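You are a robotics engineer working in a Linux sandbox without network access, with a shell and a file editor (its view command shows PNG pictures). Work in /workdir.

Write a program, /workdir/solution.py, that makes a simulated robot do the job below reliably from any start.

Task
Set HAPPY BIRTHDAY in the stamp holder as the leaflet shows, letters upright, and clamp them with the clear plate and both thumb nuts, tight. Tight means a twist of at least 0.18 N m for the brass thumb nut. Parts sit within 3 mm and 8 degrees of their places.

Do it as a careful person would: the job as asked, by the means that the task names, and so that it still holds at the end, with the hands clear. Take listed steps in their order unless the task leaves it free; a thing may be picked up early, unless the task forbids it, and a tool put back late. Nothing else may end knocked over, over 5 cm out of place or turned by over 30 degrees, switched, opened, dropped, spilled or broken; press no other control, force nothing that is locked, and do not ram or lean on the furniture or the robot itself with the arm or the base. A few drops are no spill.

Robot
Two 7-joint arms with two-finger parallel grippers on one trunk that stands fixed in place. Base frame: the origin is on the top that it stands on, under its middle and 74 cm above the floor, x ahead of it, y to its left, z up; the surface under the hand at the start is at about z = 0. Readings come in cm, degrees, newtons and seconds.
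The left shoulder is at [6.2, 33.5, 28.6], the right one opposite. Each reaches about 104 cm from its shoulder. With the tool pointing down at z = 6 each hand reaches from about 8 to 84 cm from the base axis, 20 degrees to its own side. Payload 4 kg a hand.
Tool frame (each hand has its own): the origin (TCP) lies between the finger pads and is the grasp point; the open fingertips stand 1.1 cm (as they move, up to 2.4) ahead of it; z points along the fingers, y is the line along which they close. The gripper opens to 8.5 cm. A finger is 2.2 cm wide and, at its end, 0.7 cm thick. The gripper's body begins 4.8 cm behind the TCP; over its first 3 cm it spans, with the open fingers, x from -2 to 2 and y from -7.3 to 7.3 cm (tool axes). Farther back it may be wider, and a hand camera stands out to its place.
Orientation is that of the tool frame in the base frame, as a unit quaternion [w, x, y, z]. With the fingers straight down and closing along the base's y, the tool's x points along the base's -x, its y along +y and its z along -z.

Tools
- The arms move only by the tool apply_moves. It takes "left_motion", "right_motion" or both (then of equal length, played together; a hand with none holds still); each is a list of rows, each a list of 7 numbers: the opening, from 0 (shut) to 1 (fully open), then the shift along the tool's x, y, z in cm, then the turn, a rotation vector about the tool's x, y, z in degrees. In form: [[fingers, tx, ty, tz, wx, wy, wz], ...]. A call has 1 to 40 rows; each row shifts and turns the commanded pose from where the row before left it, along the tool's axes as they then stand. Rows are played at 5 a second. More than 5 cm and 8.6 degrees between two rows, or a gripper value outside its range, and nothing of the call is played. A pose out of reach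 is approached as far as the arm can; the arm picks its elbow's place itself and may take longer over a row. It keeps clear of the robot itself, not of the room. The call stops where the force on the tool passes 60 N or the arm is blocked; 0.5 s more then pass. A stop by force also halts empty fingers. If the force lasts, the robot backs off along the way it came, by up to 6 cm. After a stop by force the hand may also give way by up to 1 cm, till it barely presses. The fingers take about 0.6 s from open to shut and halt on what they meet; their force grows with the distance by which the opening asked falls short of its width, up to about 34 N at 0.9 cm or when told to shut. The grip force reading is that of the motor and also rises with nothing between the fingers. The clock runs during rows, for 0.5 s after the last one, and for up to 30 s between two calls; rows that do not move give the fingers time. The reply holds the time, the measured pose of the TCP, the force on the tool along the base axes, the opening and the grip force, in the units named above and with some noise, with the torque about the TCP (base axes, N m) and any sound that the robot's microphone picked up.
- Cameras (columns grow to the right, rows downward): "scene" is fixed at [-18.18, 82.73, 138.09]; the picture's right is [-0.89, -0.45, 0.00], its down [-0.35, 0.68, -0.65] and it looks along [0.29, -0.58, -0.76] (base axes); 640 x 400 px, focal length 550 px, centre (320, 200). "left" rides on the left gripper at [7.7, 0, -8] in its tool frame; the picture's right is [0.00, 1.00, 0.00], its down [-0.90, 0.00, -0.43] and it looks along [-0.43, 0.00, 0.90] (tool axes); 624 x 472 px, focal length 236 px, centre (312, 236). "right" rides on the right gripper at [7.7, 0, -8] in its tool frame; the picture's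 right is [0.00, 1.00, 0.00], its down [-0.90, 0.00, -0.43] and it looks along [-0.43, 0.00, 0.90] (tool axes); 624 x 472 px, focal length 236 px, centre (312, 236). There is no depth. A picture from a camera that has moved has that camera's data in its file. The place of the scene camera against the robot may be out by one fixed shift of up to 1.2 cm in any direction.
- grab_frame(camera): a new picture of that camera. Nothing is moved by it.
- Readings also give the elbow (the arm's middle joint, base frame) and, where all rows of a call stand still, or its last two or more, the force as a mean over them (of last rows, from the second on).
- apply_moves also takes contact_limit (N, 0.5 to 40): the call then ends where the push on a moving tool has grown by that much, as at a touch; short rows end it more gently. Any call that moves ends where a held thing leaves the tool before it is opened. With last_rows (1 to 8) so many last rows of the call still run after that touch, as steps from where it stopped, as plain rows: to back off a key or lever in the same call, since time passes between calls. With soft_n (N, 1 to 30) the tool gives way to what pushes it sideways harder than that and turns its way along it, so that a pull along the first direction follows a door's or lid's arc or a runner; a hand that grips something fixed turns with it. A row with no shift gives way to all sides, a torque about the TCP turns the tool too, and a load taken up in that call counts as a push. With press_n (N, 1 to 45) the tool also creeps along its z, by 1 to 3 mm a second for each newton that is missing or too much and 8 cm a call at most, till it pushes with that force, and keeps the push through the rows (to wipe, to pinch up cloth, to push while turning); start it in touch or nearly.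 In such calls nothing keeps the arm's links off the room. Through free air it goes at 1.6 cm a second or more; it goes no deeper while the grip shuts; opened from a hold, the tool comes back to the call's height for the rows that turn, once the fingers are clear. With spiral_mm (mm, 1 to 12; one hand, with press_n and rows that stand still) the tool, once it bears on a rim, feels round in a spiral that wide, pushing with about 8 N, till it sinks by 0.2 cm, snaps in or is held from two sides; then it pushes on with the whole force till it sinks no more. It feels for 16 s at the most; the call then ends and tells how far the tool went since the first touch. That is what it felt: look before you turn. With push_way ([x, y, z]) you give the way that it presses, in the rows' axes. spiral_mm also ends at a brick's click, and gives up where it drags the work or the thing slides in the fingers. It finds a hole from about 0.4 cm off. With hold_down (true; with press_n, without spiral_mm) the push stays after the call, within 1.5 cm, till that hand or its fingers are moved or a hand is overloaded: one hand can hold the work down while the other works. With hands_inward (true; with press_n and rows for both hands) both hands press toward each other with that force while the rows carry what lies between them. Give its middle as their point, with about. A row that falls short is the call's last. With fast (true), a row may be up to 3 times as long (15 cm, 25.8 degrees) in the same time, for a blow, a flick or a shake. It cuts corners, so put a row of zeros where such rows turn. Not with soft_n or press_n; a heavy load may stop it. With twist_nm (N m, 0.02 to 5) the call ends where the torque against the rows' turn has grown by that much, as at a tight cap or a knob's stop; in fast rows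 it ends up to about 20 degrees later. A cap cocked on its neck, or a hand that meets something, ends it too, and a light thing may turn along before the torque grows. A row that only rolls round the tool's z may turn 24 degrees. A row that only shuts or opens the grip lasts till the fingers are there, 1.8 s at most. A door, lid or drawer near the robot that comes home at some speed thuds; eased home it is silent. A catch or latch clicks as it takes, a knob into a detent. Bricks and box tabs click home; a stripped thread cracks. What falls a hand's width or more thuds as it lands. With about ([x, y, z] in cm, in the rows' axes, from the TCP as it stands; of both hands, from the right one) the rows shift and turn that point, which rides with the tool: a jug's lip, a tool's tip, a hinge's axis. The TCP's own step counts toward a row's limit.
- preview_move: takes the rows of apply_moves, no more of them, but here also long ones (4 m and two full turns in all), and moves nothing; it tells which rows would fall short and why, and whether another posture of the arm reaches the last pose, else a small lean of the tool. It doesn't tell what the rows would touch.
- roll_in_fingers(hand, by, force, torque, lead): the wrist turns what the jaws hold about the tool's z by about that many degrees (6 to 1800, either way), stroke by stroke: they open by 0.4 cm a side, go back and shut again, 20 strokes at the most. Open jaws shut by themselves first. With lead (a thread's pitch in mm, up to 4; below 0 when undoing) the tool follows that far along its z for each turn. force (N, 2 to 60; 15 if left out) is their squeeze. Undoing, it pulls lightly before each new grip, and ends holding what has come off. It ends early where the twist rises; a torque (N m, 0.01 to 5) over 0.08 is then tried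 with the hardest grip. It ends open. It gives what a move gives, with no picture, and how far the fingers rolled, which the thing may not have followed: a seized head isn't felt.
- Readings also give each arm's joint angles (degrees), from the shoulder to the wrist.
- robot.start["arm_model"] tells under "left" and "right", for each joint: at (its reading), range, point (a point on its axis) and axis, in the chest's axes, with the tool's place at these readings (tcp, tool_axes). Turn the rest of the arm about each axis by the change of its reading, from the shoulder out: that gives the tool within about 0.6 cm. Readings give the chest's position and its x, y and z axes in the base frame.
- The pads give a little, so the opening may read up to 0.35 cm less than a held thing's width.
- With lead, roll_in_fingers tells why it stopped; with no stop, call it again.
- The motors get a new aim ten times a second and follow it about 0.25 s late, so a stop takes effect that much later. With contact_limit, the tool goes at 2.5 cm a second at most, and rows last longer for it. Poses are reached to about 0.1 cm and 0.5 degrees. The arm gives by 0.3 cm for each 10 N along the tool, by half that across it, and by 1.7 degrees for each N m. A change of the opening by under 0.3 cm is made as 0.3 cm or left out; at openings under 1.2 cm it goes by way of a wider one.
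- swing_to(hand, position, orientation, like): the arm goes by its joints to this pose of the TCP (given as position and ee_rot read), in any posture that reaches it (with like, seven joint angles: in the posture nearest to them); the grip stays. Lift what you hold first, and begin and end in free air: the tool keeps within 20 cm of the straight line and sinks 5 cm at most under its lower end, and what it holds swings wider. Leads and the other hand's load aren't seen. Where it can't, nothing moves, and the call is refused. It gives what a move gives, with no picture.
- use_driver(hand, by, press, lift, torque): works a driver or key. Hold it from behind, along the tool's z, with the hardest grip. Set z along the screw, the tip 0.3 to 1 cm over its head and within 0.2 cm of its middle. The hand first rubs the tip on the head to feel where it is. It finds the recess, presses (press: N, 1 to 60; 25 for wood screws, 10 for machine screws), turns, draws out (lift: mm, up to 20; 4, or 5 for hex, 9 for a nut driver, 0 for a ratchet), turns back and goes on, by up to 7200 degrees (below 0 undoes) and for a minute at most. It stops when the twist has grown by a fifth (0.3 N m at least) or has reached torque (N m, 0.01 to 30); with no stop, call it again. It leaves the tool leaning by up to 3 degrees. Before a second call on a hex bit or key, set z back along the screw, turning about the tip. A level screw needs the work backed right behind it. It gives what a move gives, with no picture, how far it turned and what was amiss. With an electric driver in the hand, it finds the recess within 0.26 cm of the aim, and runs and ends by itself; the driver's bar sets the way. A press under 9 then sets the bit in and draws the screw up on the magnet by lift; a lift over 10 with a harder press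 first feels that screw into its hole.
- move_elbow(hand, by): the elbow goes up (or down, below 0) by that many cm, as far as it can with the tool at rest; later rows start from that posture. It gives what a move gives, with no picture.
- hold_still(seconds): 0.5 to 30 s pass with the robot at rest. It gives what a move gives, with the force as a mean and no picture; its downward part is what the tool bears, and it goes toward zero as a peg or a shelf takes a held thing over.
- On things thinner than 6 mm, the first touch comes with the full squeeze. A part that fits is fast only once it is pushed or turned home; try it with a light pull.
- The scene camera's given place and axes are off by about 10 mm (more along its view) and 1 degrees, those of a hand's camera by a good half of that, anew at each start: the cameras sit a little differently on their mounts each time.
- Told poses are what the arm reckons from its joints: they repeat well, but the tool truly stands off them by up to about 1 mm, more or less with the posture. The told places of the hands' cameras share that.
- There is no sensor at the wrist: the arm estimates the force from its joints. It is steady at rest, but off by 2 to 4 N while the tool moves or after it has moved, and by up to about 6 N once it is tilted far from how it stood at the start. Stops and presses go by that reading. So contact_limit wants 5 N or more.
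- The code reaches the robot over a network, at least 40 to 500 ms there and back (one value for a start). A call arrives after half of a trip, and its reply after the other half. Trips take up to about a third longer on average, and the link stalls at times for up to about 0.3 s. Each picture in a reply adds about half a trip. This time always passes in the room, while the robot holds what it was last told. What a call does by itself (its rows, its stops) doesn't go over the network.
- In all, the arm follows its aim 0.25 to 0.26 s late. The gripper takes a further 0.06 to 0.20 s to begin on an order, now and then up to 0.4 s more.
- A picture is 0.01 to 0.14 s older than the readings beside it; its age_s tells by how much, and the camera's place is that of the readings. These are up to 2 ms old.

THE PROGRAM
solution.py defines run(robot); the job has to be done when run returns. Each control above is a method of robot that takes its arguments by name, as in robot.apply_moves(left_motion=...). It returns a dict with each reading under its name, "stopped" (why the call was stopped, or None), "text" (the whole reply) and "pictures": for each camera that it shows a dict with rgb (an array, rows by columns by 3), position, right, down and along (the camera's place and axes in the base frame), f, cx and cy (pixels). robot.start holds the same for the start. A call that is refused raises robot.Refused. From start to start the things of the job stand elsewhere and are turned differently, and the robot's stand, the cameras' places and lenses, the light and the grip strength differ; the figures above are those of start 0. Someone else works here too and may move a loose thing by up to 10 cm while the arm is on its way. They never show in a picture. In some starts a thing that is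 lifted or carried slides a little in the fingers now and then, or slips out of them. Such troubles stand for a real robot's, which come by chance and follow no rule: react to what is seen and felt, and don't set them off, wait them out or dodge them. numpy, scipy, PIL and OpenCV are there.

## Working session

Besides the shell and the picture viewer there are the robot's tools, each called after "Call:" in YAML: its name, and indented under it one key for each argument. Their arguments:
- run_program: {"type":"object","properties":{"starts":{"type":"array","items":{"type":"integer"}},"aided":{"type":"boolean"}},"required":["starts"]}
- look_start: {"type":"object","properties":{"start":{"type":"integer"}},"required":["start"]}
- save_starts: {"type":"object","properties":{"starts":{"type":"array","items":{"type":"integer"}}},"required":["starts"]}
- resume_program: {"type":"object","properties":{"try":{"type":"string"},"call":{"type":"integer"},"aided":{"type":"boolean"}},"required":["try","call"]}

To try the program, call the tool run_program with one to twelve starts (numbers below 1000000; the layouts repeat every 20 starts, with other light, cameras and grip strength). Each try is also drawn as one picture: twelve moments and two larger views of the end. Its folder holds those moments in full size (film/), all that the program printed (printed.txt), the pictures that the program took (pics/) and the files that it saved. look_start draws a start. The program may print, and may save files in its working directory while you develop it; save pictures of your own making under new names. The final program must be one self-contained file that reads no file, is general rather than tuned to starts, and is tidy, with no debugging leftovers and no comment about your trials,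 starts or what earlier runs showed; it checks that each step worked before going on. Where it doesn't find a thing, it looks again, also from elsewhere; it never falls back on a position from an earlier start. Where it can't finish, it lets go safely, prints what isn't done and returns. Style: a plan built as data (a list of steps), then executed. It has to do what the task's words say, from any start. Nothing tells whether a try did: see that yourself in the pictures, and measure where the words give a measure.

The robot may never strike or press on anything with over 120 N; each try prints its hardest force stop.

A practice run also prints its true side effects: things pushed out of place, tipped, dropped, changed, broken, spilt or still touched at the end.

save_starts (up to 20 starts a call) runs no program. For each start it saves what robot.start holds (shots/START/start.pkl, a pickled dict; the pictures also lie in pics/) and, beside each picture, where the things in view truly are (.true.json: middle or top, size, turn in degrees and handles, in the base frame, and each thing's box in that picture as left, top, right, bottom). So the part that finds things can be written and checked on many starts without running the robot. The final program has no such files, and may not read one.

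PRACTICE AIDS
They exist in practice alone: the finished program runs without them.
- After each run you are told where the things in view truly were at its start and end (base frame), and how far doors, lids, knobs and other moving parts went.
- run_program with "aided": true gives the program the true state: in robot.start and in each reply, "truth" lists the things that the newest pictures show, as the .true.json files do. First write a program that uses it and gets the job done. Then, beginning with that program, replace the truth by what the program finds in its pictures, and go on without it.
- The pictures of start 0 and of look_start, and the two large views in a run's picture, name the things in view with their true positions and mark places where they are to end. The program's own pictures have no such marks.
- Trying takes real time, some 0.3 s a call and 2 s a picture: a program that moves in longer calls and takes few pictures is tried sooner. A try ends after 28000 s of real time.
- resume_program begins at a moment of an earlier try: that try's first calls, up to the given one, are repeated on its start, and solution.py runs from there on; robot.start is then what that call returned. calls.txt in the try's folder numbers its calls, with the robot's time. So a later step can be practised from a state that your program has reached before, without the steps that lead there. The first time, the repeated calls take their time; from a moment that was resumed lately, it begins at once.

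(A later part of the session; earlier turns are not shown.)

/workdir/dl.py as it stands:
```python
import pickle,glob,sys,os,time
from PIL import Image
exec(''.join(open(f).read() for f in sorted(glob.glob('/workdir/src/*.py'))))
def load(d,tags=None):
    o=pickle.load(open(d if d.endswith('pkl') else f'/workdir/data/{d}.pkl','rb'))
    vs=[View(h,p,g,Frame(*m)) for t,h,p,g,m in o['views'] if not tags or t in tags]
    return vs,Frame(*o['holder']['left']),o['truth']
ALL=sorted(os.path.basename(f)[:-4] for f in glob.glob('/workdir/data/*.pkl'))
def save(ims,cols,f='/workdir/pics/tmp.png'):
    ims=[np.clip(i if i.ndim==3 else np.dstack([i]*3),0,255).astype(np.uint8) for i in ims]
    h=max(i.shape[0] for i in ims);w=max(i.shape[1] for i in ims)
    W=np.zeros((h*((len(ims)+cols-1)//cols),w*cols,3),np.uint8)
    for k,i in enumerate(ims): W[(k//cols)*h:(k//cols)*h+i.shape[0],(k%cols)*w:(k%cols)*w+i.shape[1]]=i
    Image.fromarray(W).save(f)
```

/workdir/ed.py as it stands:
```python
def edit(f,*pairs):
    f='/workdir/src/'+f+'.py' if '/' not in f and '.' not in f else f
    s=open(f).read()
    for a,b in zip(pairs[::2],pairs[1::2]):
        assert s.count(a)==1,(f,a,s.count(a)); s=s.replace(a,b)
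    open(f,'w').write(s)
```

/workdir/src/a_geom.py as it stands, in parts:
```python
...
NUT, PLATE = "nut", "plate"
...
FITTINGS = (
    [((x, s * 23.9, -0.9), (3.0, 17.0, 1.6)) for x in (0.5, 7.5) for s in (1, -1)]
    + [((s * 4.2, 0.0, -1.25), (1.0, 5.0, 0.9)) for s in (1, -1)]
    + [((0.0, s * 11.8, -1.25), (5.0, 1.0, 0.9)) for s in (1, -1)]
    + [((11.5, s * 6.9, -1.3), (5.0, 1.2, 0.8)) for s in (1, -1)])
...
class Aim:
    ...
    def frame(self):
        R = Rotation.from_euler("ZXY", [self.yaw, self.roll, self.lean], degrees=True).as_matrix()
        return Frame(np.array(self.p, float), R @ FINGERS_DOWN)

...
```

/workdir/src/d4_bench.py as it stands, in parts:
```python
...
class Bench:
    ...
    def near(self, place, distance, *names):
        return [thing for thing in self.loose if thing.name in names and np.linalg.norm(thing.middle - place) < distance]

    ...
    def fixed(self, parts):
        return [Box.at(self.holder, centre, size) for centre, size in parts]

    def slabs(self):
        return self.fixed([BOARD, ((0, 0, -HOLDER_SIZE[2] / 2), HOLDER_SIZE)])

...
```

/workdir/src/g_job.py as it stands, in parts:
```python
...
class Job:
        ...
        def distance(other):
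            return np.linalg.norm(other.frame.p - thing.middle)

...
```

```bash
cd /workdir && sed -n 270,560p src/g_job.py
```

```text
        """Take away what has fallen onto the holder."""
        for thing in [thing for thing in self.bench.loose if thing.name != PLATE and self.bench.on_holder(thing)]:
            (self.stand_up if thing.name in FALLEN else self.set_aside)(thing)

    def recover(self):
        """After trouble: get the hands clear, and put down what is still held or look where it has fallen."""
        arms, way = self.arms, self.load
        for hand in HANDS:
            if arms.aim[hand].p[2] < TRAVEL_HEIGHT - 5:
                arms.go(hand, arms.aim[hand].at_height(TRAVEL_HEIGHT - 3), stride=1.5)
        if self.holding():
            back = replace(way, goal=way.pick.frame @ way.held, place=way.pick)
            picks = [replace(way, pick=arms.aim[way.hand].at_height(TRAVEL_HEIGHT), cost=0.0)]
            way.thing.frame = picks[0].pick.frame @ way.held
            if way.thing.name == PLATE:
                self.load = back
            else:
                plan = self.planner.laid_down if way.goal.tilt > 45 else self.planner.upright
                self.load = plan(picks) or back
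            self.put_down()
        elif way is not None:
            self.load = None
            self.inspect(arms.aim[way.hand].at_height(self.bench.board + 1).p)

    def let_go(self):
        """As a last resort, lower what is held until it bears, and open the fingers."""
        if self.load is not None:
            hand = self.load.hand
            self.arms.move(hand, self.arms.aim[hand].at_height(fingertip(0.0)), stride=0.5, contact_limit=7)
            self.release()

    # ---- the letters

    def in_holder(self, hand, x, y, z, yaw=0.0):
        return self.holder[hand] @ level([x, y, z], yaw)

    def follow_holder(self, view):
        """Measure the holder anew, since it has a little play and the arm's errors vary with its posture."""
        others = [box for thing in self.bench.things for box in thing.boxes] + self.carried(view)
        holder = refit_holder(view, self.holder[view.hand], others)
        if holder is not None:
            self.bench.holder = self.holder[view.hand] = holder

    def seated(self, hand, slot, yaw=0.0):
        return self.in_holder(hand, slot.x, slot.y, PEG_SIZE[2] - SLOT_DEPTH, yaw)

    def best_way(self, things, goals):
        ways = [self.planner.best(self.planner.picks(thing), goals) for thing in things]
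        return min(filter(None, ways), key=lambda way: way.cost, default=None)

    def way_to_slot(self, slot):
        """A way for a peg into its slot. A peg that stands awkwardly is first moved to where it doesn't."""
        goals = [self.seated("left", slot, yaw) for yaw in ((0, 180) if slot.letter == "I" else (0,))]
        for most in (1.8, 3.0, np.inf):
            pegs = self.find(slot.letter)
            way = self.best_way(pegs, goals)
            if way is not None and way.cost < most:
                return way
            self.set_aside(pegs[0])
        raise Trouble(f"no grasp brings the {slot.letter} into its slot")

    def set_letter(self, slot):
        if slot not in self.bench.placed:
            self.clear_holder()
            way = self.way_to_slot(slot)
            self.take(way)
            yaw = 180.0 * (abs(wrap(way.goal.yaw - self.bench.holder.yaw)) > 90)
            self.follow_holder(self.bring(self.seated(way.hand, slot, yaw), 4.6))
            goal = self.seated(way.hand, slot, yaw)
            if not self.seat(goal, SLOT_DEPTH - RUBBER_SIZE[2]):
                raise Trouble(f"the {slot.letter} does not go into its slot")
            self.bench.placed[slot] = Thing(slot.letter, goal)
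            self.release()
            if not self.letter_faults(way.hand, [slot]):
                return
        self.mend_letter(slot)

    def letter_faults(self, hand, slots):
        """What a new picture shows to be wrong in each of some slots: "missing", "wrong" or "proud"."""
        view, faults = self.arms.look(hand), {}
        self.follow_holder(view)
        for slot in slots:
            home = self.seated(hand, slot)
            readings = [read_label(view, home.shifted(height * UP)) for height in (0, 0.5, 1.0)]
            letter, frame, misfit = min(readings, key=lambda reading: reading[2])
            turned = abs(wrap(frame.yaw - home.yaw))
            if misfit > 0.45:
                faults[slot] = "missing"
            elif letter != slot.letter or (min(turned, 180 - turned) if letter in "HI" else turned) > 8:
                faults[slot] = "wrong"
            elif np.linalg.norm(view.hit(view.project(frame.p), home.p[2]) - home.p) > 0.19:
                faults[slot] = "proud"
        return faults

    def mend_letter(self, slot):
        """Look into a slot from near. A peg that stands proud is pressed home, a wrong one is taken out."""
        arms, hand = self.arms, HANDS[int(slot.y < 0)]
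        home = self.seated(hand, slot)
        over = Aim(home.p + 5.0 * UP, self.bench.holder.yaw - 90 * SIDE[hand])
        self.travel(hand, over, gap=FULL_GAP / 2)
        faults = self.letter_faults(hand, [slot])
        if faults.get(slot) == "proud":
            arms.grip(hand, 0.0)
            arms.move(hand, over.at_height(home.p[2] + fingertip(0.0) - 0.4), stride=0.25, contact_limit=12)
            arms.go(hand, over, stride=2.0)
            arms.grip(hand, FULL_GAP / 2)
            faults = self.letter_faults(hand, [slot])
        if faults:
            del self.bench.placed[slot]
            self.inspect(home.p - PEG_SIZE[2] / 2 * UP)
            raise Trouble(f"the peg in the slot for {slot.letter} was {faults[slot]}")

    def check_letters(self):
        """Read the whole text once more, and mend what has been disturbed."""
        for slot in SLOTS:
            if slot not in self.bench.placed:
                self.set_letter(slot)
        self.clear_holder()
        for hand in sorted(HANDS, key=lambda hand: hand in self.parked):
            over = Aim(self.bench.holder.out([0, 1.5 * SIDE[hand], 8.0]), self.bench.holder.yaw - 90 * SIDE[hand])
            self.travel(hand, over, gap=FULL_GAP)
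            for slot in self.letter_faults(hand, [slot for slot in SLOTS if HANDS[int(slot.y < 0)] == hand]):
                self.mend_letter(slot)

    # ---- the plate and the nuts

    def plate_home(self, hand, yaw=0.0):
        return self.in_holder(hand, 0, 0, PEG_SIZE[2] - SLOT_DEPTH + PLATE_SIZE[2], yaw)

    def lay_plate(self):
        if PLATE in self.bench.placed:
            return
        plates = self.find(PLATE)
        way = self.best_way(plates, [self.plate_home("left", yaw) for yaw in (0, 180)]) or self.make_room(plates[0])
        self.take(way)
        yaw = 180.0 * (abs(wrap(way.goal.yaw - self.bench.holder.yaw)) > 90)
        self.bring(way.thing.frame, 3.0)
        self.follow_holder(self.bring(self.plate_home(way.hand, yaw), 3.2))
        goal = self.plate_home(way.hand, yaw)
        if not self.seat(goal, STUD_HEIGHT - PEG_SIZE[2] + SLOT_DEPTH):
            raise Trouble("the plate does not go over the studs")
        self.arms.feel(way.hand, 0.2)              # off centre, the plate can hang on the studs just over the pegs
        self.bench.placed[PLATE] = Thing(PLATE, goal)
        self.release()
        if not shows_handle(self.arms.look(way.hand), goal):
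            del self.bench.placed[PLATE]
            raise Trouble("the plate does not lie on the pegs")

    def on_stud(self, hand, stud, bottom, yaw=0.0):
        return self.in_holder(hand, 0, stud, bottom + NUT_HEIGHT, yaw)

    def start_nut(self, stud):
        """Put a nut over a stud, down to where the thread takes."""
        bottom, nuts = STUD_HEIGHT - NUT_SLIP, self.find(NUT)
        goals = [self.on_stud("left", stud, bottom, yaw) for yaw in range(0, 360, 30)]
        way = self.best_way(nuts, goals) or self.make_room(nuts[0])
        self.take(way)
        yaw = way.goal.yaw - self.bench.holder.yaw
        self.follow_holder(self.bring(self.on_stud(way.hand, stud, bottom, yaw), 2.5))
        goal = self.on_stud(way.hand, stud, bottom, yaw)
        if not self.seat(goal, NUT_SLIP):
            raise Trouble("the nut does not go over the stud")
        self.bench.placed[stud], self.turns[stud] = Thing(NUT, goal), 0.0
        self.release()

    def see_nut(self, hand, stud):
        """Check in a picture that the nut on a stud is as far down as its count of turns says."""
        view = self.arms.look(hand)
        self.follow_holder(view)
        fits = [fit_nut(view, self.on_stud(hand, stud, bottom), (0.05, 0.05, 0.5), bore=False)
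                for bottom in np.arange(STUD_HEIGHT - 1.8, STUD_HEIGHT + 0.1, 0.3)]
        frame, share = max(fits, key=lambda fit: fit[1])
        turns = (self.on_stud(hand, stud, STUD_HEIGHT - NUT_SLIP).p[2] - frame.p[2]) / THREAD_LEAD
        if share < 0.5 and self.turns[stud] < 1:
            del self.bench.placed[stud]
            raise Trouble("there is no nut on the stud")
        if share > 0.5 and turns < self.turns[stud] - 2.5:
            self.turns[stud] = max(turns, 0.0)
            raise Trouble("the nut has not followed the fingers")

    def reach_nut(self, stud):
        """Bring a hand's open fingers round the nut on a stud. Gives the hand and the yaw at which strokes begin."""
        arms, place = self.arms, self.bench.placed[stud].frame.p
        hand = min(HANDS, key=lambda hand: abs(np.linalg.norm(place - arms.shoulder[hand]) - 45))
        over = Aim(place, azimuth(place - arms.shoulder[hand]) + STROKE / 2).at_height(TRAVEL_HEIGHT - 1)
        self.travel(hand, over, gap=NUT_GAP)
        self.see_nut(hand, stud)
        nut = self.on_stud(hand, stud, STUD_HEIGHT - NUT_SLIP - THREAD_LEAD * self.turns[stud])
        aim = replace(over, p=nut.p + (fingertip(NUT_FLATS) - 1.25) * UP)
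        arms.go(hand, aim.at_height(over.p[2]), aim, stride=0.8, contact_limit=9)
        return hand, aim.yaw

    def leave_nut(self, hand, stud):
        self.arms.go(hand, self.arms.aim[hand].at_height(TRAVEL_HEIGHT - 1), stride=1.5)
        self.see_nut(hand, stud)

    def run_nut_down(self, stud):
        """Turn a nut lightly until it touches the plate."""
        if stud not in self.bench.placed:
            self.start_nut(stud)
        (hand, yaw), arms, stopped = self.reach_nut(stud), self.arms, False
        while not stopped and self.turns[stud] < NUT_TURNS - 0.05:
            arms.go(hand, Aim(arms.aim[hand].p, yaw), **BRISK)
            angle, stopped = arms.screw(hand, min(STROKE, 360 * (NUT_TURNS - self.turns[stud])))
            self.turns[stud] += max(angle, 5.0) / 360
        self.leave_nut(hand, stud)
        if self.turns[stud] < NUT_TURNS - 1.0:
            raise Trouble("the nut sticks high over the plate")

    def tighten_nut(self, stud):
        """Turn a nut with the hardest grip until it stands, and check the twist that it bears."""
        if self.turns[stud] < NUT_TURNS - 1.0:
            self.run_nut_down(stud)
        (hand, yaw), arms = self.reach_nut(stud), self.arms
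        for _ in range(4):
            arms.go(hand, Aim(arms.aim[hand].p, yaw), **BRISK)
            twist = arms.wring(hand, STROKE)
            if twist >= TIGHT:
                return self.leave_nut(hand, stud)
        raise Trouble("the nut does not get tight")

    def withdraw(self):
        for hand in HANDS:
            self.park(hand)


# ---------------------------------------------------------------- the plan

@dataclass(frozen=True)
class Step:
    title: str
    action: object
    arguments: tuple = ()
    tries: int = 8


PLAN = [
    Step("find the holder", Job.find_holder, tries=2),
    *[step for hand in HANDS for step in (
        Step(f"set the {hand} camera right", Job.calibrate, (hand,), tries=3),
        Step(f"look over the {hand} half of the board", Job.survey, (hand,), tries=3))],
    *[Step(f"set letter {k + 1}, {slot.letter}", Job.set_letter, (slot,)) for k, slot in enumerate(SLOTS)],
    Step("check the text", Job.check_letters),
    Step("lay the plate over the studs", Job.lay_plate),
    # The studs stand beyond the pegs, so tightening one nut alone would lever the plate off the other stud.
    *[Step(f"run the {side} nut down onto the plate", Job.run_nut_down, (SIDE[side] * STUD_Y,)) for side in SIDE],
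    *[Step(f"{verb} the {side} nut", Job.tighten_nut, (SIDE[side] * STUD_Y,), tries=4)
      for verb in ("tighten", "re-tighten") for side in SIDE],
    Step("take the hands clear", Job.withdraw, tries=2)]


def attempt(robot, title, action, *arguments):
    try:
        action(*arguments)
    except (Trouble, robot.Refused) as trouble:
        print(f"{title}: {trouble}")
        return False
    return True


def carry_out(robot, job, step):
    """Try a step until it works out, getting clear after each failure. Tells whether it did."""
    for _ in range(step.tries):
        if attempt(robot, step.title, step.action, job, *step.arguments):
            return True
        if not any(attempt(robot, "getting clear", job.recover) for _ in range(3)):
            attempt(robot, "letting go", job.let_go)
    return False


def run(robot):
    job = Job(robot)
    for number, step in enumerate(PLAN):
        if not carry_out(robot, job, step):
            if job.bench is not None:
                attempt(robot, "taking the hands clear", job.withdraw)
            print("Not done:", "; ".join(later.title for later in PLAN[number:]))
            return
    print("HAPPY BIRTHDAY is set and clamped.")
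```

```bash
cd /workdir && cat t_fn.py && cat dev_drop.py && cat dev_proxy.py
```

```text
"""replay notice_fallen on logged groups of pictures"""
from rl import *
from multiprocessing import Pool
def groups(d):
    G=[]
    for s in shots(d):
        key='inspect' if 'look_from<inspect' in s.who else 'survey' if 'look_from<survey' in s.who else None
        if key is None: G.append(None); continue
        if G and G[-1] and G[-1][0]==key and G[-1][1][-1].view.hand==s.view.hand and len(G[-1][1])<(3 if key=='inspect' else 5) and s.n-G[-1][1][-1].n<8: G[-1][1].append(s)
        else: G.append((key,[s]))
    return [g for g in G if g]
def prep(g):
    B=g[-1].bench; B.__dict__.setdefault('leaflet_reach',{1:WORK_WIDTH,-1:WORK_WIDTH})
    if isinstance(B.placed,list): B.placed=dict(enumerate(B.placed))
    B.notice(g[-1].view)
    if not any(t.name==PLATE for t in B.things): B.notice_plate(g[-1].view)
    B.forget([t for t in B.loose if t.name in FALLEN]); return B
def axis(t): return t['tilt']
def one(d):
    out=[]
    for key,g in groups(d):
        B=prep(g); V=[s.view for s in g]; t0=time.time(); B.notice_fallen(V); dt=time.time()-t0
        T={tuple(t['centre']):t for s in g for t in s.truth if 'peg' in t['name'] or 'nut' in t['name']}
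        F=[t for t in B.loose if t.name in FALLEN]; txt=[]; hit=set()
        for f in F:
            t=min(T.values(),key=lambda t:np.linalg.norm(f.middle-t['centre'])); e=np.linalg.norm(f.middle-t['centre'])
            if e<1.5 and ('nut' in t['name'])==(f.name==FALLEN_NUT):
                hit.add(tuple(t['centre'])); txt.append('%s%s e%.2f t%d/%d'%('BAD ' if e>0.45 or abs(f.frame.tilt-t['tilt'])>15 else '',t['name'].split()[1],e,round(f.frame.tilt),t['tilt']))
            else: txt.append('PHANTOM %s %s t%d'%(f.name,B.holder.into(f.middle+3.2*UP).round(1),f.frame.tilt))
        for c,t in T.items():
            if t['tilt']>12 and c not in hit and sum(v.sees(np.array([c]))[0] and v.fineness(np.array(c))>7 for v in V)>=2: txt.append('MISS %s %s t%d'%(t['name'].split()[1],B.holder.into(np.array(c)+3.2*UP).round(1),t['tilt']))
        if txt or dt>3: out.append('%s %s%d %.1fs: %s'%(d,key[0],g[0].n,dt,'; '.join(txt)))
    return out
if __name__=='__main__':
    ds=[os.path.basename(d) for a in sys.argv[1:] for d in sorted(glob.glob('runs/'+a+'*')) if os.path.exists(d+'/meta.pkl')]
    with Pool(2) as p:
        for o in p.imap(one,ds):
            for l in o: print(l,flush=True)


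# ---- dev: make drops on purpose
import random
_rng = random.Random()
_drops = {}
P_DROP = {PLATE: (0.5, 1), NUT: (1.0, 4)}
_getattr = Proxy.__getattr__
def _scene(s):
    s.n += 1
    return s.r.grab_frame(camera='scene')['truth']
def _ga(s, name):
    f = _getattr(s, name)
    if name != 'apply_moves': return f
    def call(**k):
        fr, chain = sys._getframe(1), []
        while fr: chain.append(fr.f_code.co_name); fr = fr.f_back
        way = s.job.load if s.job else None
        if not _drops: _rng.seed(str(s.start['left_position']) + str(s.start['pictures']['scene']['position']) + SEED); _drops[0] = 0
        if way is None or 'travel' not in chain or way.hand + '_motion' not in k or 'recover' in chain: return f(**k)
        nm = way.thing.name; rows = [list(r) for r in k[way.hand + '_motion']]
        key = nm if nm in P_DROP else len(s.job.bench.placed)
        p, most = P_DROP.get(nm, (P_PEG, 1))
        if len(rows) < 4 or _drops.get(key, 0) >= most or _rng.random() > p: return f(**k)
        _drops[key] = _drops.get(key, 0) + 1
        at = _rng.randrange(0, len(rows) - 1)
        rows = rows[:at + 2]
        for r in rows[at:]: r[0] = (way.width + 1.2) / FULL_GAP
        r = f(**{way.hand + '_motion': rows + [[rows[-1][0], 0, 0, 0, 0, 0, 0]]})
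        r = f(**{way.hand + '_motion': [[0.0, 0, 0, 0, 0, 0, 0]]})
        H = s.job.bench.holder; here = np.array(r[way.hand + '_position'])
        known = [t.boxes[0].frame.p for t in s.job.bench.things if t.name != PLATE]
        T = [t for t in _scene(s) if ('plate' in t['name'] if nm == PLATE else ('nut' if nm == NUT else 'peg') in t['name'] and min(np.linalg.norm(np.array(t['centre']) - q) for q in known) > 0.6)]
        txt = '%d DROP %s at %s -> %s' % (s.n, nm, H.into(here).round().astype(int).tolist(), [(t['name'].split()[1], (H.into(t['centre']) + [0, 0, 3.2]).round(1).tolist(), t['tilt']) for t in T])
        print(txt); s.say(txt)
        return dict(r, stopped='dev drop')
    return call
Proxy.__getattr__ = _ga
def _only_start(self, stud):
    if stud not in self.bench.placed: self.start_nut(stud)
PLAN = [replace(st, action=_only_start) if st.title.startswith('run the') else st for st in PLAN if 'tighten' not in st.title]
_att = attempt
def attempt(robot, title, action, *arguments):
    try:
        action(*arguments)
    except (Trouble, robot.Refused) as trouble:
        if 'dev drop' not in str(trouble): print(f"{title}: {str(trouble)[:90]}")
        robot.say('!!', title, trouble)
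        if 'is in sight' in str(trouble): raise RuntimeError('lost')
        return False
    return True
SEED, P_PEG = 'a', 0.4


# ================= development wrapper
import time, pickle, io, sys, base64, traceback, re, copyreg
STATE = None
STOP_AT = None
def _rebuild(name):
    return object.__new__(globals()[name])
class _P(pickle.Pickler):
    def persistent_id(self, o):
        if isinstance(o, Proxy): return 'robot'
        if isinstance(o, type) and globals().get(o.__name__) is o and o.__module__ == Frame.__module__: return 'class ' + o.__name__
        if o is CAMERA_MOUNT: return 'mount'
    def reducer_override(self, o):
        if not isinstance(o, type) and type(o).__module__ == Frame.__module__ and hasattr(o, '__dict__') and not callable(o):
            return (copyreg._reconstructor, (type(o), object, None), dict(vars(o))) if not isinstance(o, Slot) else (Slot, (o.letter, o.x, o.y))
        return NotImplemented
def dumps(o):
    b = io.BytesIO(); _P(b).dump(o); return b.getvalue()
def loads(b, robot=None):
    class U(pickle.Unpickler):
        def persistent_load(self, k):
            return robot if k == 'robot' else CAMERA_MOUNT if k == 'mount' else globals()[k.split()[1]]
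    return U(io.BytesIO(b)).load()
class Proxy:
    def __init__(s, robot):
        s.r, s.start, s.Refused, s.n, s.log, s.meta, s.job = robot, robot.start, robot.Refused, 0, open('log.txt', 'w'), [], None
        s.states = {}
    def say(s, *a):
        print(*a, file=s.log); s.log.flush()
    def __getattr__(s, name):
        f = getattr(s.r, name)
        def call(**k):
            fr, chain = sys._getframe(1), []
            while fr and fr.f_code.co_name not in ('attempt', 'run'):
                chain.append(fr.f_code.co_name); fr = fr.f_back
            who = '<'.join(c for c in chain if c not in ('move', 'go', 'call', '<genexpr>', '<listcomp>'))
            hand = k.get('hand') or k.get('camera') or ('left' if 'left_motion' in k else 'right')
            opts = ' '.join('%s=%s' % (a, len(b) if a.endswith('motion') else np.round(b, 2).tolist() if isinstance(b, (list, float)) else b) for a, b in k.items() if a not in ('hand', 'camera'))
            s.n += 1
            try: r = f(**k)
            except s.Refused as e:
                s.say(s.n, name, who, opts, 'REFUSED', e); raise
            if name == 'grab_frame':
                j = s.job
                s.meta.append(dict(n=s.n, hand=hand, who=who, gap=j.arms.gap(hand), truth=r.get('truth'), state=dumps((j.arms.mount[hand], j.load, j.bench, j.holder))))
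                s.say(s.n, 'PIC', hand, who, len(s.meta))
            elif name == 'preview_move':
                if 'fall short' in r['text']: s.say(s.n, 'preview', hand, who, r['text'][:300])
            else:
                w, x, y, z = r[hand + '_ee_rot']; a = Aim.of(Frame(np.array(r[hand + '_position']), Rotation.from_quat([x, y, z, w]).as_matrix()), 0)
                extra = ' | '.join(l for l in r['text'].split('\n') if not re.match(r'(t|left.*|right.*|chest .*|truth.*|head pan.*|stops so far):', l) and l.strip())
                s.say(s.n, 't%.1f' % r['t'], name.replace('apply_moves', 'mv'), who, opts.replace('_motion', ''), '->', np.round(a.p, 2).tolist(), 'y%.1f l%.1f r%.1f' % (a.yaw, a.lean, a.roll), 'g%.2f' % r[hand + '_finger_gap'],
                      'F', np.round(r[hand + '_ft_force'], 1).tolist(), 'M%.2f' % r[hand + '_moment'][2], extra[:400], 'J', *np.round(r[hand + '_joint angles']).astype(int).tolist())
                if r.get('truth') is not None: s.truth = r['truth']
            return r
        return call
_attempt, _Job = attempt, Job
def run(robot):
    p = Proxy(robot); t0 = time.process_time(); first = 0
    if STATE:
        first, p.n, job = loads(base64.b64decode(STATE), p)
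        job.__dict__.setdefault('turns', {STUD_Y: 0.0, -STUD_Y: 0.0})
        if 'left_position' in robot.start: job.arms.reply = robot.start
    else:
        job = Job(p)
    p.job = job
    try:
        for number, step in enumerate(PLAN):
            if number < first: continue
            if STOP_AT and step.title.startswith(STOP_AT): print('dev stop'); return
            for k in range(step.tries):
                job.arms.reply = {a: b for a, b in job.arms.reply.items() if a != 'pictures'}
                p.states[p.n] = dumps((number, p.n, job)); p.say('==', step.title, 'try', k, 'after call', p.n, 'cpu %.0f' % (time.process_time() - t0))
                if attempt(p, '[%d] ' % p.n + step.title, step.action, job, *step.arguments): break
                p.say('-- trouble')
                if not any(attempt(p, 'getting clear', job.recover) for _ in range(3)): attempt(p, 'letting go', job.let_go)
            else:
                print('Not done:', step.title); return
        print('done, t=%.0f cpu=%.0f' % (job.arms.reply['t'], time.process_time() - t0))
    except Exception:
        print('lost' if 'lost' in traceback.format_exc()[-8:] else traceback.format_exc()[-1500:])
    finally:
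        p.log.close(); pickle.dump(dict(meta=p.meta, states=p.states), open('meta.pkl', 'wb'))
```

```bash
cd /workdir && export OMP_NUM_THREADS=1 && cat rl.py | head -30 && (cat src/*.py > /tmp/sol_new.py); grep -n "solution" rl.py dl.py t_*.py | head
```

```text
"""load the pictures of a run made with dev_proxy"""
import pickle,glob,sys,os,time,json,types
from PIL import Image
exec(''.join(open(f).read() for f in sorted(glob.glob('/workdir/src/*.py'))+['/workdir/dev_proxy.py']))
def save(ims,cols,f='/workdir/pics/tmp.png'):
    ims=[np.clip(i if i.ndim==3 else np.dstack([i]*3),0,255).astype(np.uint8) for i in ims]
    h=max(i.shape[0] for i in ims);w=max(i.shape[1] for i in ims)
    W=np.zeros((h*((len(ims)+cols-1)//cols),w*cols,3),np.uint8)
    for k,i in enumerate(ims): W[(k//cols)*h:(k//cols)*h+i.shape[0],(k%cols)*w:(k%cols)*w+i.shape[1]]=i
    Image.fromarray(W).save(f)
def shots(d,who=None,ns=None):
    d='/workdir/runs/'+d; M=pickle.load(open(d+'/meta.pkl','rb'))['meta']
    files=[f for f in sorted(glob.glob(d+'/pics/*.png'),key=lambda f:int(os.path.basename(f).split('_')[0])) if not os.path.basename(f).startswith('000') and 'scene' not in os.path.basename(f)][-len(M):]
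    assert len(files)==len(M),(len(files),len(M))
    for m,f in zip(M,files):
        if (who and who not in m['who']) or (ns and m['n'] not in ns): continue
        j=json.load(open(f[:-3]+'json')); j['rgb']=np.array(Image.open(f).convert('RGB'))
        mount,load,bench,holder=loads(m['state'])
        yield types.SimpleNamespace(n=m['n'],who=m['who'],view=View(m['hand'],j,m['gap'],mount),load=load,bench=bench,holder=holder,truth=m['truth'],file=f,pic=j)
def crop(v,p,size=70,z=3):
    u=v.project(np.asarray(p)); im=cv2.resize(cv2.getRectSubPix(v.rgb,(size,size),tuple(map(float,u))),None,fx=z,fy=z,interpolation=cv2.INTER_CUBIC)
    return im,(lambda P:((v.project(P)-u+size/2)*z))
def draw(im,to,boxes,col=(0,255,0)):
    for b in boxes:
        c=to(b.corners())
        for i in range(8):
            for k in (1,2,4):
                if not i&k: cv2.line(im,tuple(np.round(c[i]).astype(int).tolist()),tuple(np.round(c[i|k]).astype(int).tolist()),col,1)
```

```bash
cd /workdir && export OMP_NUM_THREADS=1 && time timeout 570 python3 t_fn.py 023 > /tmp/fn023.txt 2>&1; cat /tmp/fn023.txt | cut -c1-220
```

```text
023_start6002 i164 0.6s: p e0.10 t90/90
023_start6002 i173 0.6s: p e0.09 t90/90
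023_start6002 i193 0.9s: p e0.12 t90/90
023_start6002 i264 1.5s: i e0.06 t90/90
023_start6002 i273 1.9s: i e0.06 t90/90
023_start6002 i405 1.5s: y e0.14 t90/90
023_start6002 i414 0.5s: y e0.10 t90/90
023_start6002 i531 1.6s: thumb e0.13 t180/180
023_start6002 i551 1.6s: thumb e0.10 t180/180; thumb e0.09 t180/180
023_start6002 s560 1.1s: thumb e0.06 t180/180; MISS thumb [5.7 6.4 2.3] t180
023_start6003 i264 1.5s: y e0.11 t90/90
023_start6003 i273 2.0s: y e0.12 t90/90
023_start6003 i293 0.9s: y e0.11 t90/90
023_start6003 s385 3.2s: 
023_start6004 i181 2.9s: t e0.11 t90/90; a e0.15 t54/52
023_start6004 s190 2.1s: t e0.12 t90/90; a e0.24 t56/52
023_start6004 s222 3.5s: t e0.17 t90/90; a e0.04 t44/52
023_start6004 s238 1.0s: BAD a e1.21 t82/52
023_start6004 s254 3.1s: a e0.09 t54/52; t e0.13 t90/90
023_start6004 s270 1.6s: BAD a e0.78 t91/52; t e0.14 t90/90
023_start6007 i129 0.9s: y e0.12 t90/90
023_start6007 i172 1.8s: b e0.12 t35/35
023_start6007 i181 1.5s: b e0.16 t35/35
023_start6007 i190 1.4s: b e0.14 t35/35
023_start6007 i199 1.5s: b e0.15 t35/35
023_start6007 i208 1.9s: b e0.16 t35/35
023_start6007 i217 1.5s: b e0.14 t35/35
023_start6007 i226 1.9s: b e0.13 t35/35
023_start6007 i235 1.7s: b e0.17 t35/35
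023_start6008 i78 1.6s: h e0.18 t90/90
023_start6008 i128 2.1s: h e0.13 t90/90
023_start6008 i146 2.1s: h e0.15 t90/90
023_start6008 i155 1.7s: h e0.15 t90/90
023_start6008 i239 1.1s: y e0.12 t90/90
023_start6008 i251 1.2s: y e0.15 t90/90
023_start6008 i331 1.1s: t e0.08 t90/90
023_start6008 i341 2.1s: y e0.20 t0/0; t e0.13 t90/90
023_start6008 i399 1.1s: d e0.10 t90/90
023_start6008 i408 1.4s: d e0.10 t90/90
023_start6008 i428 1.7s: d e0.12 t90/90
023_start6008 i438 1.7s: d e0.13 t90/90
023_start6008 i496 1.7s: a e0.09 t90/90
023_start6008 i505 1.7s: a e0.10 t90/90
023_start6008 i525 1.2s: a e0.11 t90/90
023_start6008 i581 1.6s: y e0.10 t90/90
023_start6008 i590 1.5s: y e0.10 t90/90
023_start6008 i611 1.2s: y e0.10 t90/90
023_start6008 i620 1.2s: y e0.11 t90/90
023_start6008 i728 1.3s: thumb e0.13 t47/47
023_start6008 i747 1.2s: MISS thumb [17.3  7.5  2.5] t47
023_start6008 i766 1.8s: thumb e0.08 t180/180; thumb e0.15 t47/47
023_start6008 s775 1.6s: thumb e0.15 t47/47
023_start6008 s791 1.5s: thumb e0.05 t180/180
023_start6008 s807 1.8s: thumb e0.15 t47/47
023_start6008 s823 3.0s: thumb e0.08 t180/180
023_start6010 i135 1.6s: p e0.10 t90/90
023_start6010 i144 1.4s: p e0.09 t90/90; BAD thumb e0.74 t149/0
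023_start6010 i165 0.7s: p e0.09 t90/90
023_start6010 i174 0.6s: p e0.09 t90/90
023_start6010 i183 0.6s: p e0.08 t90/90
023_start6010 i192 0.6s: p e0.09 t90/90
023_start6010 i201 1.0s: p e0.10 t90/90; BAD thumb e0.77 t152/0
023_start6010 i210 1.5s: p e0.09 t90/90; BAD thumb e0.79 t152/0
023_start6012 i142 1.4s: b e0.17 t90/90
023_start6012 i151 1.0s: b e0.17 t90/90
023_start6012 i171 1.6s: b e0.17 t90/90
023_start6012 i307 0.6s: a e0.08 t90/90
023_start6012 s316 1.9s: a e0.07 t90/90
023_start6012 s348 2.3s: a e0.09 t90/90
023_start6012 s380 1.7s: a e0.11 t90/90
023_start6016 i120 1.7s: p e0.09 t90/90
023_start6016 i129 1.7s: p e0.11 t90/90
023_start6016 i151 1.1s: p e0.13 t90/90
023_start6016 i213 0.6s: b e0.13 t140/139
023_start6016 i223 0.7s: b e0.07 t139/139
023_start6016 i232 0.7s: b e0.04 t139/139
023_start6016 i241 0.6s: b e0.09 t138/139
023_start6016 i250 0.7s: b e0.05 t138/139
023_start6016 i259 0.7s: b e0.09 t138/139
023_start6016 i268 0.6s: b e0.06 t138/139
023_start6016 i277 0.7s: b e0.07 t139/139
real	1m42.114s
user	3m13.946s
sys	0m1.585s
```

```bash
cd /workdir && cat t_fn2.py && export OMP_NUM_THREADS=1 && python3 t_fn2.py 023_start6010:144 023_start6008:747 023_start6008:341
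```

```text
from t_fn import *
ims=[]
for a in sys.argv[1:]:
    d,n=a.split(':')
    key,g=[x for x in groups(d) if x[1][0].n==int(n)][0]
    B=prep(g); V=[s.view for s in g]; maps=[stray_colours(v,B) for v in V]; B.notice_fallen(V)
    for f in [t for t in B.loose if t.name in FALLEN][-2:]:
        for v,m in list(zip(V,maps)):
            if not v.sees(f.middle[None])[0]: continue
            im,to=crop(v,f.middle,70,2); u=v.project(f.middle); w=m[f.name][0]
            mm=cv2.resize(cv2.getRectSubPix(np.dstack([128+127*w]*3).astype(np.float32),(70,70),tuple(map(float,u))),None,fx=2,fy=2)
            for h in f.hulls():
                for i in (im,mm): cv2.polylines(i,[cv2.convexHull(np.round(to(h)).astype(np.int32))],True,(255,0,255))
            cv2.putText(im,f"{n} t{f.frame.tilt:.0f}",(3,12),0,0.4,(255,255,255),1); ims+=[im,mm]
save(ims[:54],6)
```

View /workdir/pics/tmp.png

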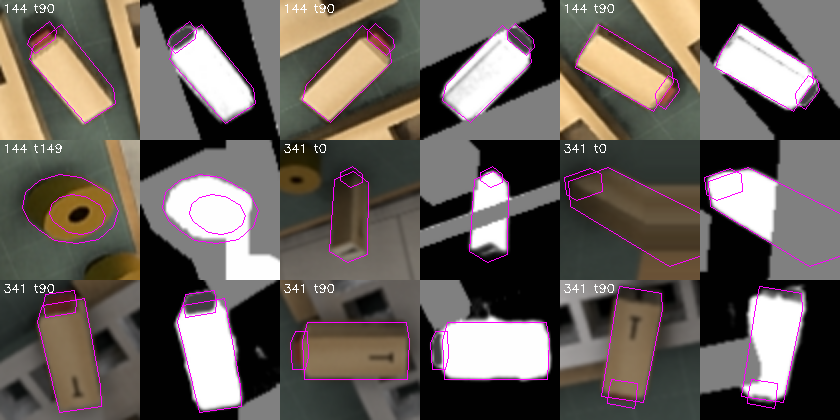

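```bash
cd /workdir && export OMP_NUM_THREADS=1 && time timeout 570 python3 t_fn.py 021 019 016 015 > /tmp/fn021.txt 2>&1; grep -E "BAD|PHANTOM|MISS|Error|error" /tmp/fn021.txt | cut -c1-220; wc -l /tmp/fn021.txt
```

```text
021_start4008 s23 1.1s: PHANTOM fallen peg [-9.4 28.9  0.8] t94
019_start3001 i173 1.6s: p e0.17 t90/90; BAD thumb e0.39 t156/0
019_start3001 i194 1.3s: BAD thumb e0.41 t152/0
016_start2013 s23 2.2s: PHANTOM fallen peg [-9.4 28.1  0.7] t98
016_start2015 s54 4.6s: PHANTOM fallen nut [  0.2 -21.2   2.1] t25
015_start13 s256 1.6s: PHANTOM fallen peg [-9.4 28.   0.8] t93
015_start13 s277 1.6s: PHANTOM fallen peg [-9.4 28.3  0.8] t98
015_start13 s295 1.6s: PHANTOM fallen peg [-9.1 28.2  1.1] t100
015_start13 s331 1.5s: PHANTOM fallen peg [-9.2 27.9  0.9] t104
34 /tmp/fn021.txt
real	1m51.549s
user	3m28.339s
sys	0m2.529s
```

```bash
cd /workdir && export OMP_NUM_THREADS=1 && python3 t_fn2.py 021_start4008:23 016_start2013:23 016_start2015:54 019_start3001:173 015_start13:256
```

```text
(no output)
```

View /workdir/pics/tmp.png

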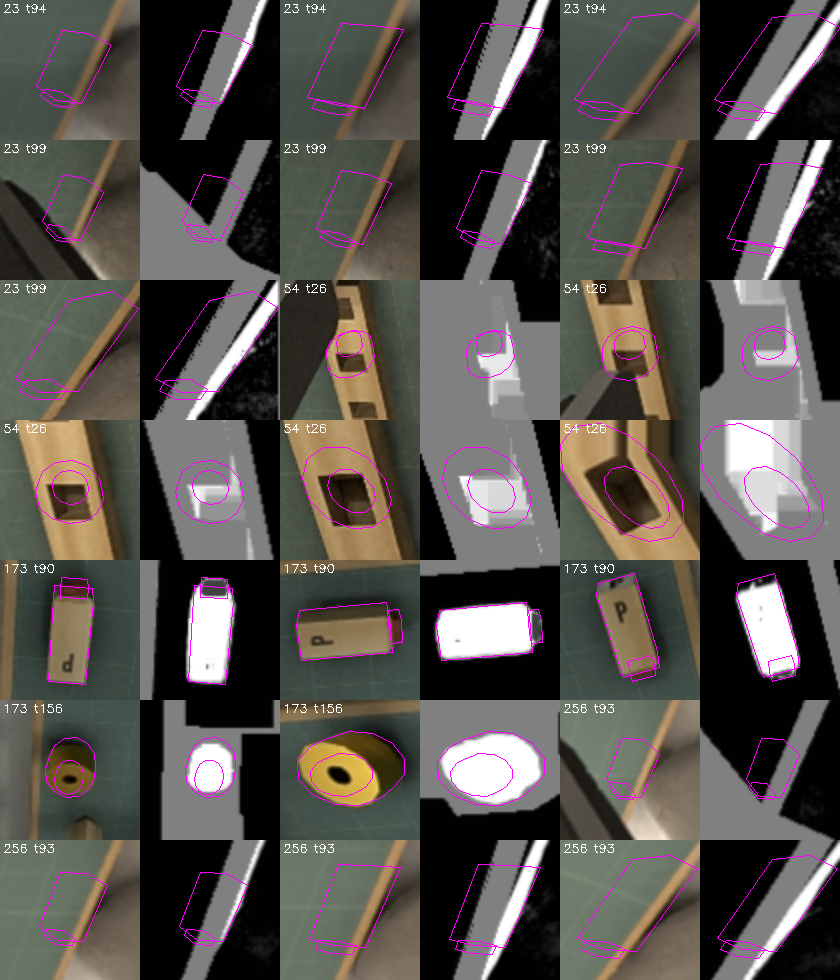

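```bash
cd /workdir && cat ed.py && python3 - <<'E'
from ed import edit
edit('d4_bench','''        """Take in a fitted outline. One of a nut may show that it lies flat after all, or that it only seemed to."""
        if thing.name == FALLEN_NUT:
            if thing.frame.tilt < 25 and self.near(thing.middle, 1.0, NUT):
                return
''','''        """Take in a fitted outline, unless it lies inside a fixed part. One of a nut may show that
        it stands right after all, or that it only seemed to and is upside down."""
        if min(box.distance(thing.middle) for box in self.slabs() + self.fixed(FITTINGS)) < 0:
            return
        if thing.name == FALLEN_NUT:
            if thing.frame.tilt < 165 and self.near(thing.middle, 1.0, NUT):
                return
''')
E
cat t_dbg.py; cat t_plan.py; cat t_fall.py
```

```text
def edit(f,*pairs):
    f='/workdir/src/'+f+'.py' if '/' not in f and '.' not in f else f
    s=open(f).read()
    for a,b in zip(pairs[::2],pairs[1::2]):
        assert s.count(a)==1,(f,a,s.count(a)); s=s.replace(a,b)
    open(f,'w').write(s)
from t_st import *
from t_fall import show
for r in ('023_start6007','023_start6016','023_start6010'):
    j=state(r); B=j.bench; P=j.planner; P.shunned=[]; print(r); tell(j)
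    for t in B.named(FALLEN_PEG):
        picks=P.picks(t); boxes=B.obstacles(t)
        ok=[w for w in picks if tightness(w,w.pick,boxes)<np.inf]
        print(len(picks),len(ok),t.frame.R.round(2).tolist())
        for w in ok[:40:3]: print('    ',w.hand,'y%d l%d r%d w%.1f g%.1f c%.2f'%(w.pick.yaw,w.pick.lean,w.pick.roll,w.width,w.gap,w.cost),w.held.R[2].round(2),w.held.R[1].round(2))
        print(show(P.upright(picks),B)); print(show(P.laid_down(picks),B))
        blockers(j,t,3)
from dl import *
import json
class FakeRobot:
    class Refused(Exception): pass
    def __init__(s,n): s.start=pickle.load(open(f'shots/{n}/start.pkl','rb'))
def truth_of(n):
    T={}
    for f in glob.glob(f'shots/{n}/pics/*.true.json'):
        for t in json.load(open(f))['things']: T[(t['name'],tuple(np.round(t['centre'][:2],0)))]=t
    return list(T.values())
def job_of(n):
    T=truth_of(n); J=Job(FakeRobot(n))
    pl=[t for t in T if 'plate' in t['name']][0]
    H=level([pl['centre'][0]-11.5,pl['centre'][1],3.2],0)
    J.bench=B=Bench(H); J.planner=Planner(J.arms,B); J.holder={h:H for h in HANDS}; J.arms.elbow_bound=H.p[1]-ELBOW_WIDTH
    for t in T:
        c=np.array(t['centre'])
        if 'peg' in t['name']:
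            if t['tilt']<5: B.loose.append(Thing(t['name'].split()[1].upper(),level(c+2*UP,t['yaw']+90)))
            else: print('   fallen',t['name'],H.into(c).round(1),t['yaw'],t['tilt'])
        elif 'nut' in t['name']: B.loose.append(Thing(NUT,level([*c[:2],3.2])))
        elif 'plate' in t['name']: B.loose.append(Thing(PLATE,level([*c[:2],2.75],t['yaw']+90)))
    return J
def show(w):
    return '%s c%.2f pick y%.0f l%.0f place y%.0f l%.0f g%.1f'%(w.hand[0],w.cost,w.pick.yaw,w.pick.lean,w.place.yaw,w.place.lean,w.gap)+' x%.2f'%w.held.out([0,0,-.9])[0]
if __name__=='__main__':
    for n in map(int,sys.argv[1:]) if sys.argv[1:] else range(20):
        J=job_of(n); B=J.bench; P=J.planner; print(n,B.holder.p); t0=time.time(); line=[]
        for slot in SLOTS:
            pegs=B.named(slot.letter)
            goals=[J.seated('left',slot,y) for y in ((0,180) if slot.letter == "I" else (0,))]
            ways=[w for w in (P.best(P.picks(p),goals) for p in pegs) if w]
            if ways:
                w=min(ways,key=lambda w:w.cost); B.forget([w.thing]); line.append('%s:%s%.1f'%(slot.letter,w.hand[0],w.cost))
                if len(sys.argv)>1: print('  ',slot.letter,B.holder.into(w.thing.frame.p).round(1),round(w.thing.frame.yaw),show(w))
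            elif pegs:
                w=P.upright(P.picks(pegs[0]),(0,25,-25,50,-50)); B.forget([pegs[0]]); line.append('%s:ASIDE%s'%(slot.letter,'%.1f'%w.cost if w else 'NONE'))
                print('  ',slot.letter,B.holder.into(pegs[0].frame.p).round(1),round(pegs[0].frame.yaw),w and show(w), w and B.holder.into(w.goal.p).round(1))
            else: line.append(slot.letter+':-')
            B.placed[slot]=Thing(slot.letter,goals[0])
        w=P.best(P.picks(B.named(PLATE)[0]),[J.plate_home('left',y) for y in (0,180)]); line.append('plate:'+(show(w) if w else 'NONE'))
        B.forget(B.named(PLATE)); B.placed[PLATE]=Thing(PLATE,J.plate_home('left'))
        for stud in (STUD_Y,-STUD_Y):
            goals=[J.on_stud('left',stud,STUD_HEIGHT-NUT_SLIP,y) for y in range(0,360,30)]
            ways=[w for w in (P.best(P.picks(p),goals) for p in B.named(NUT)) if w]
            w=min(ways,key=lambda w:w.cost,default=None); line.append('nut:'+('%s%.1f'%(w.hand[0],w.cost) if w else 'NONE'))
            if w: B.forget([w.thing])
        print('  ',' '.join(line),'%.1fs'%(time.time()-t0))
from rl import *
def show(w,B):
    return w and '%s c%.2f w%.1f pick %s y%.0f l%.0f r%.0f place %s y%.0f l%.0f wrist %s %s'%(w.hand[0],w.cost,w.width,w.pick.p.round(1),w.pick.yaw,w.pick.lean,w.pick.roll,w.place.p.round(1),w.place.yaw,w.place.lean,w.pick.frame.out([0,0,-31]).round(0),w.place.frame.out([0,0,-31]).round(0))
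def job_at(d,n):
    return loads(pickle.load(open(f'runs/{d}/meta.pkl','rb'))['states'][n])[2]
if __name__=='__main__':
  for a in sys.argv[1:]:
    d,n=a.split(':'); J=job_at(d,int(n)); B=J.bench; P=J.planner; P.shunned=[]
    for peg in B.named(FALLEN):
        t0=time.time(); picks=P.picks(peg); print(a,B.holder.p.round(1),B.holder.into(middle_of(peg.frame)).round(1),len(picks))
        print('  up  ',show(P.upright(picks),B),'%.1fs'%(time.time()-t0)); print('  down',show(P.laid_down(picks),B),'%.1fs'%(time.time()-t0))
```

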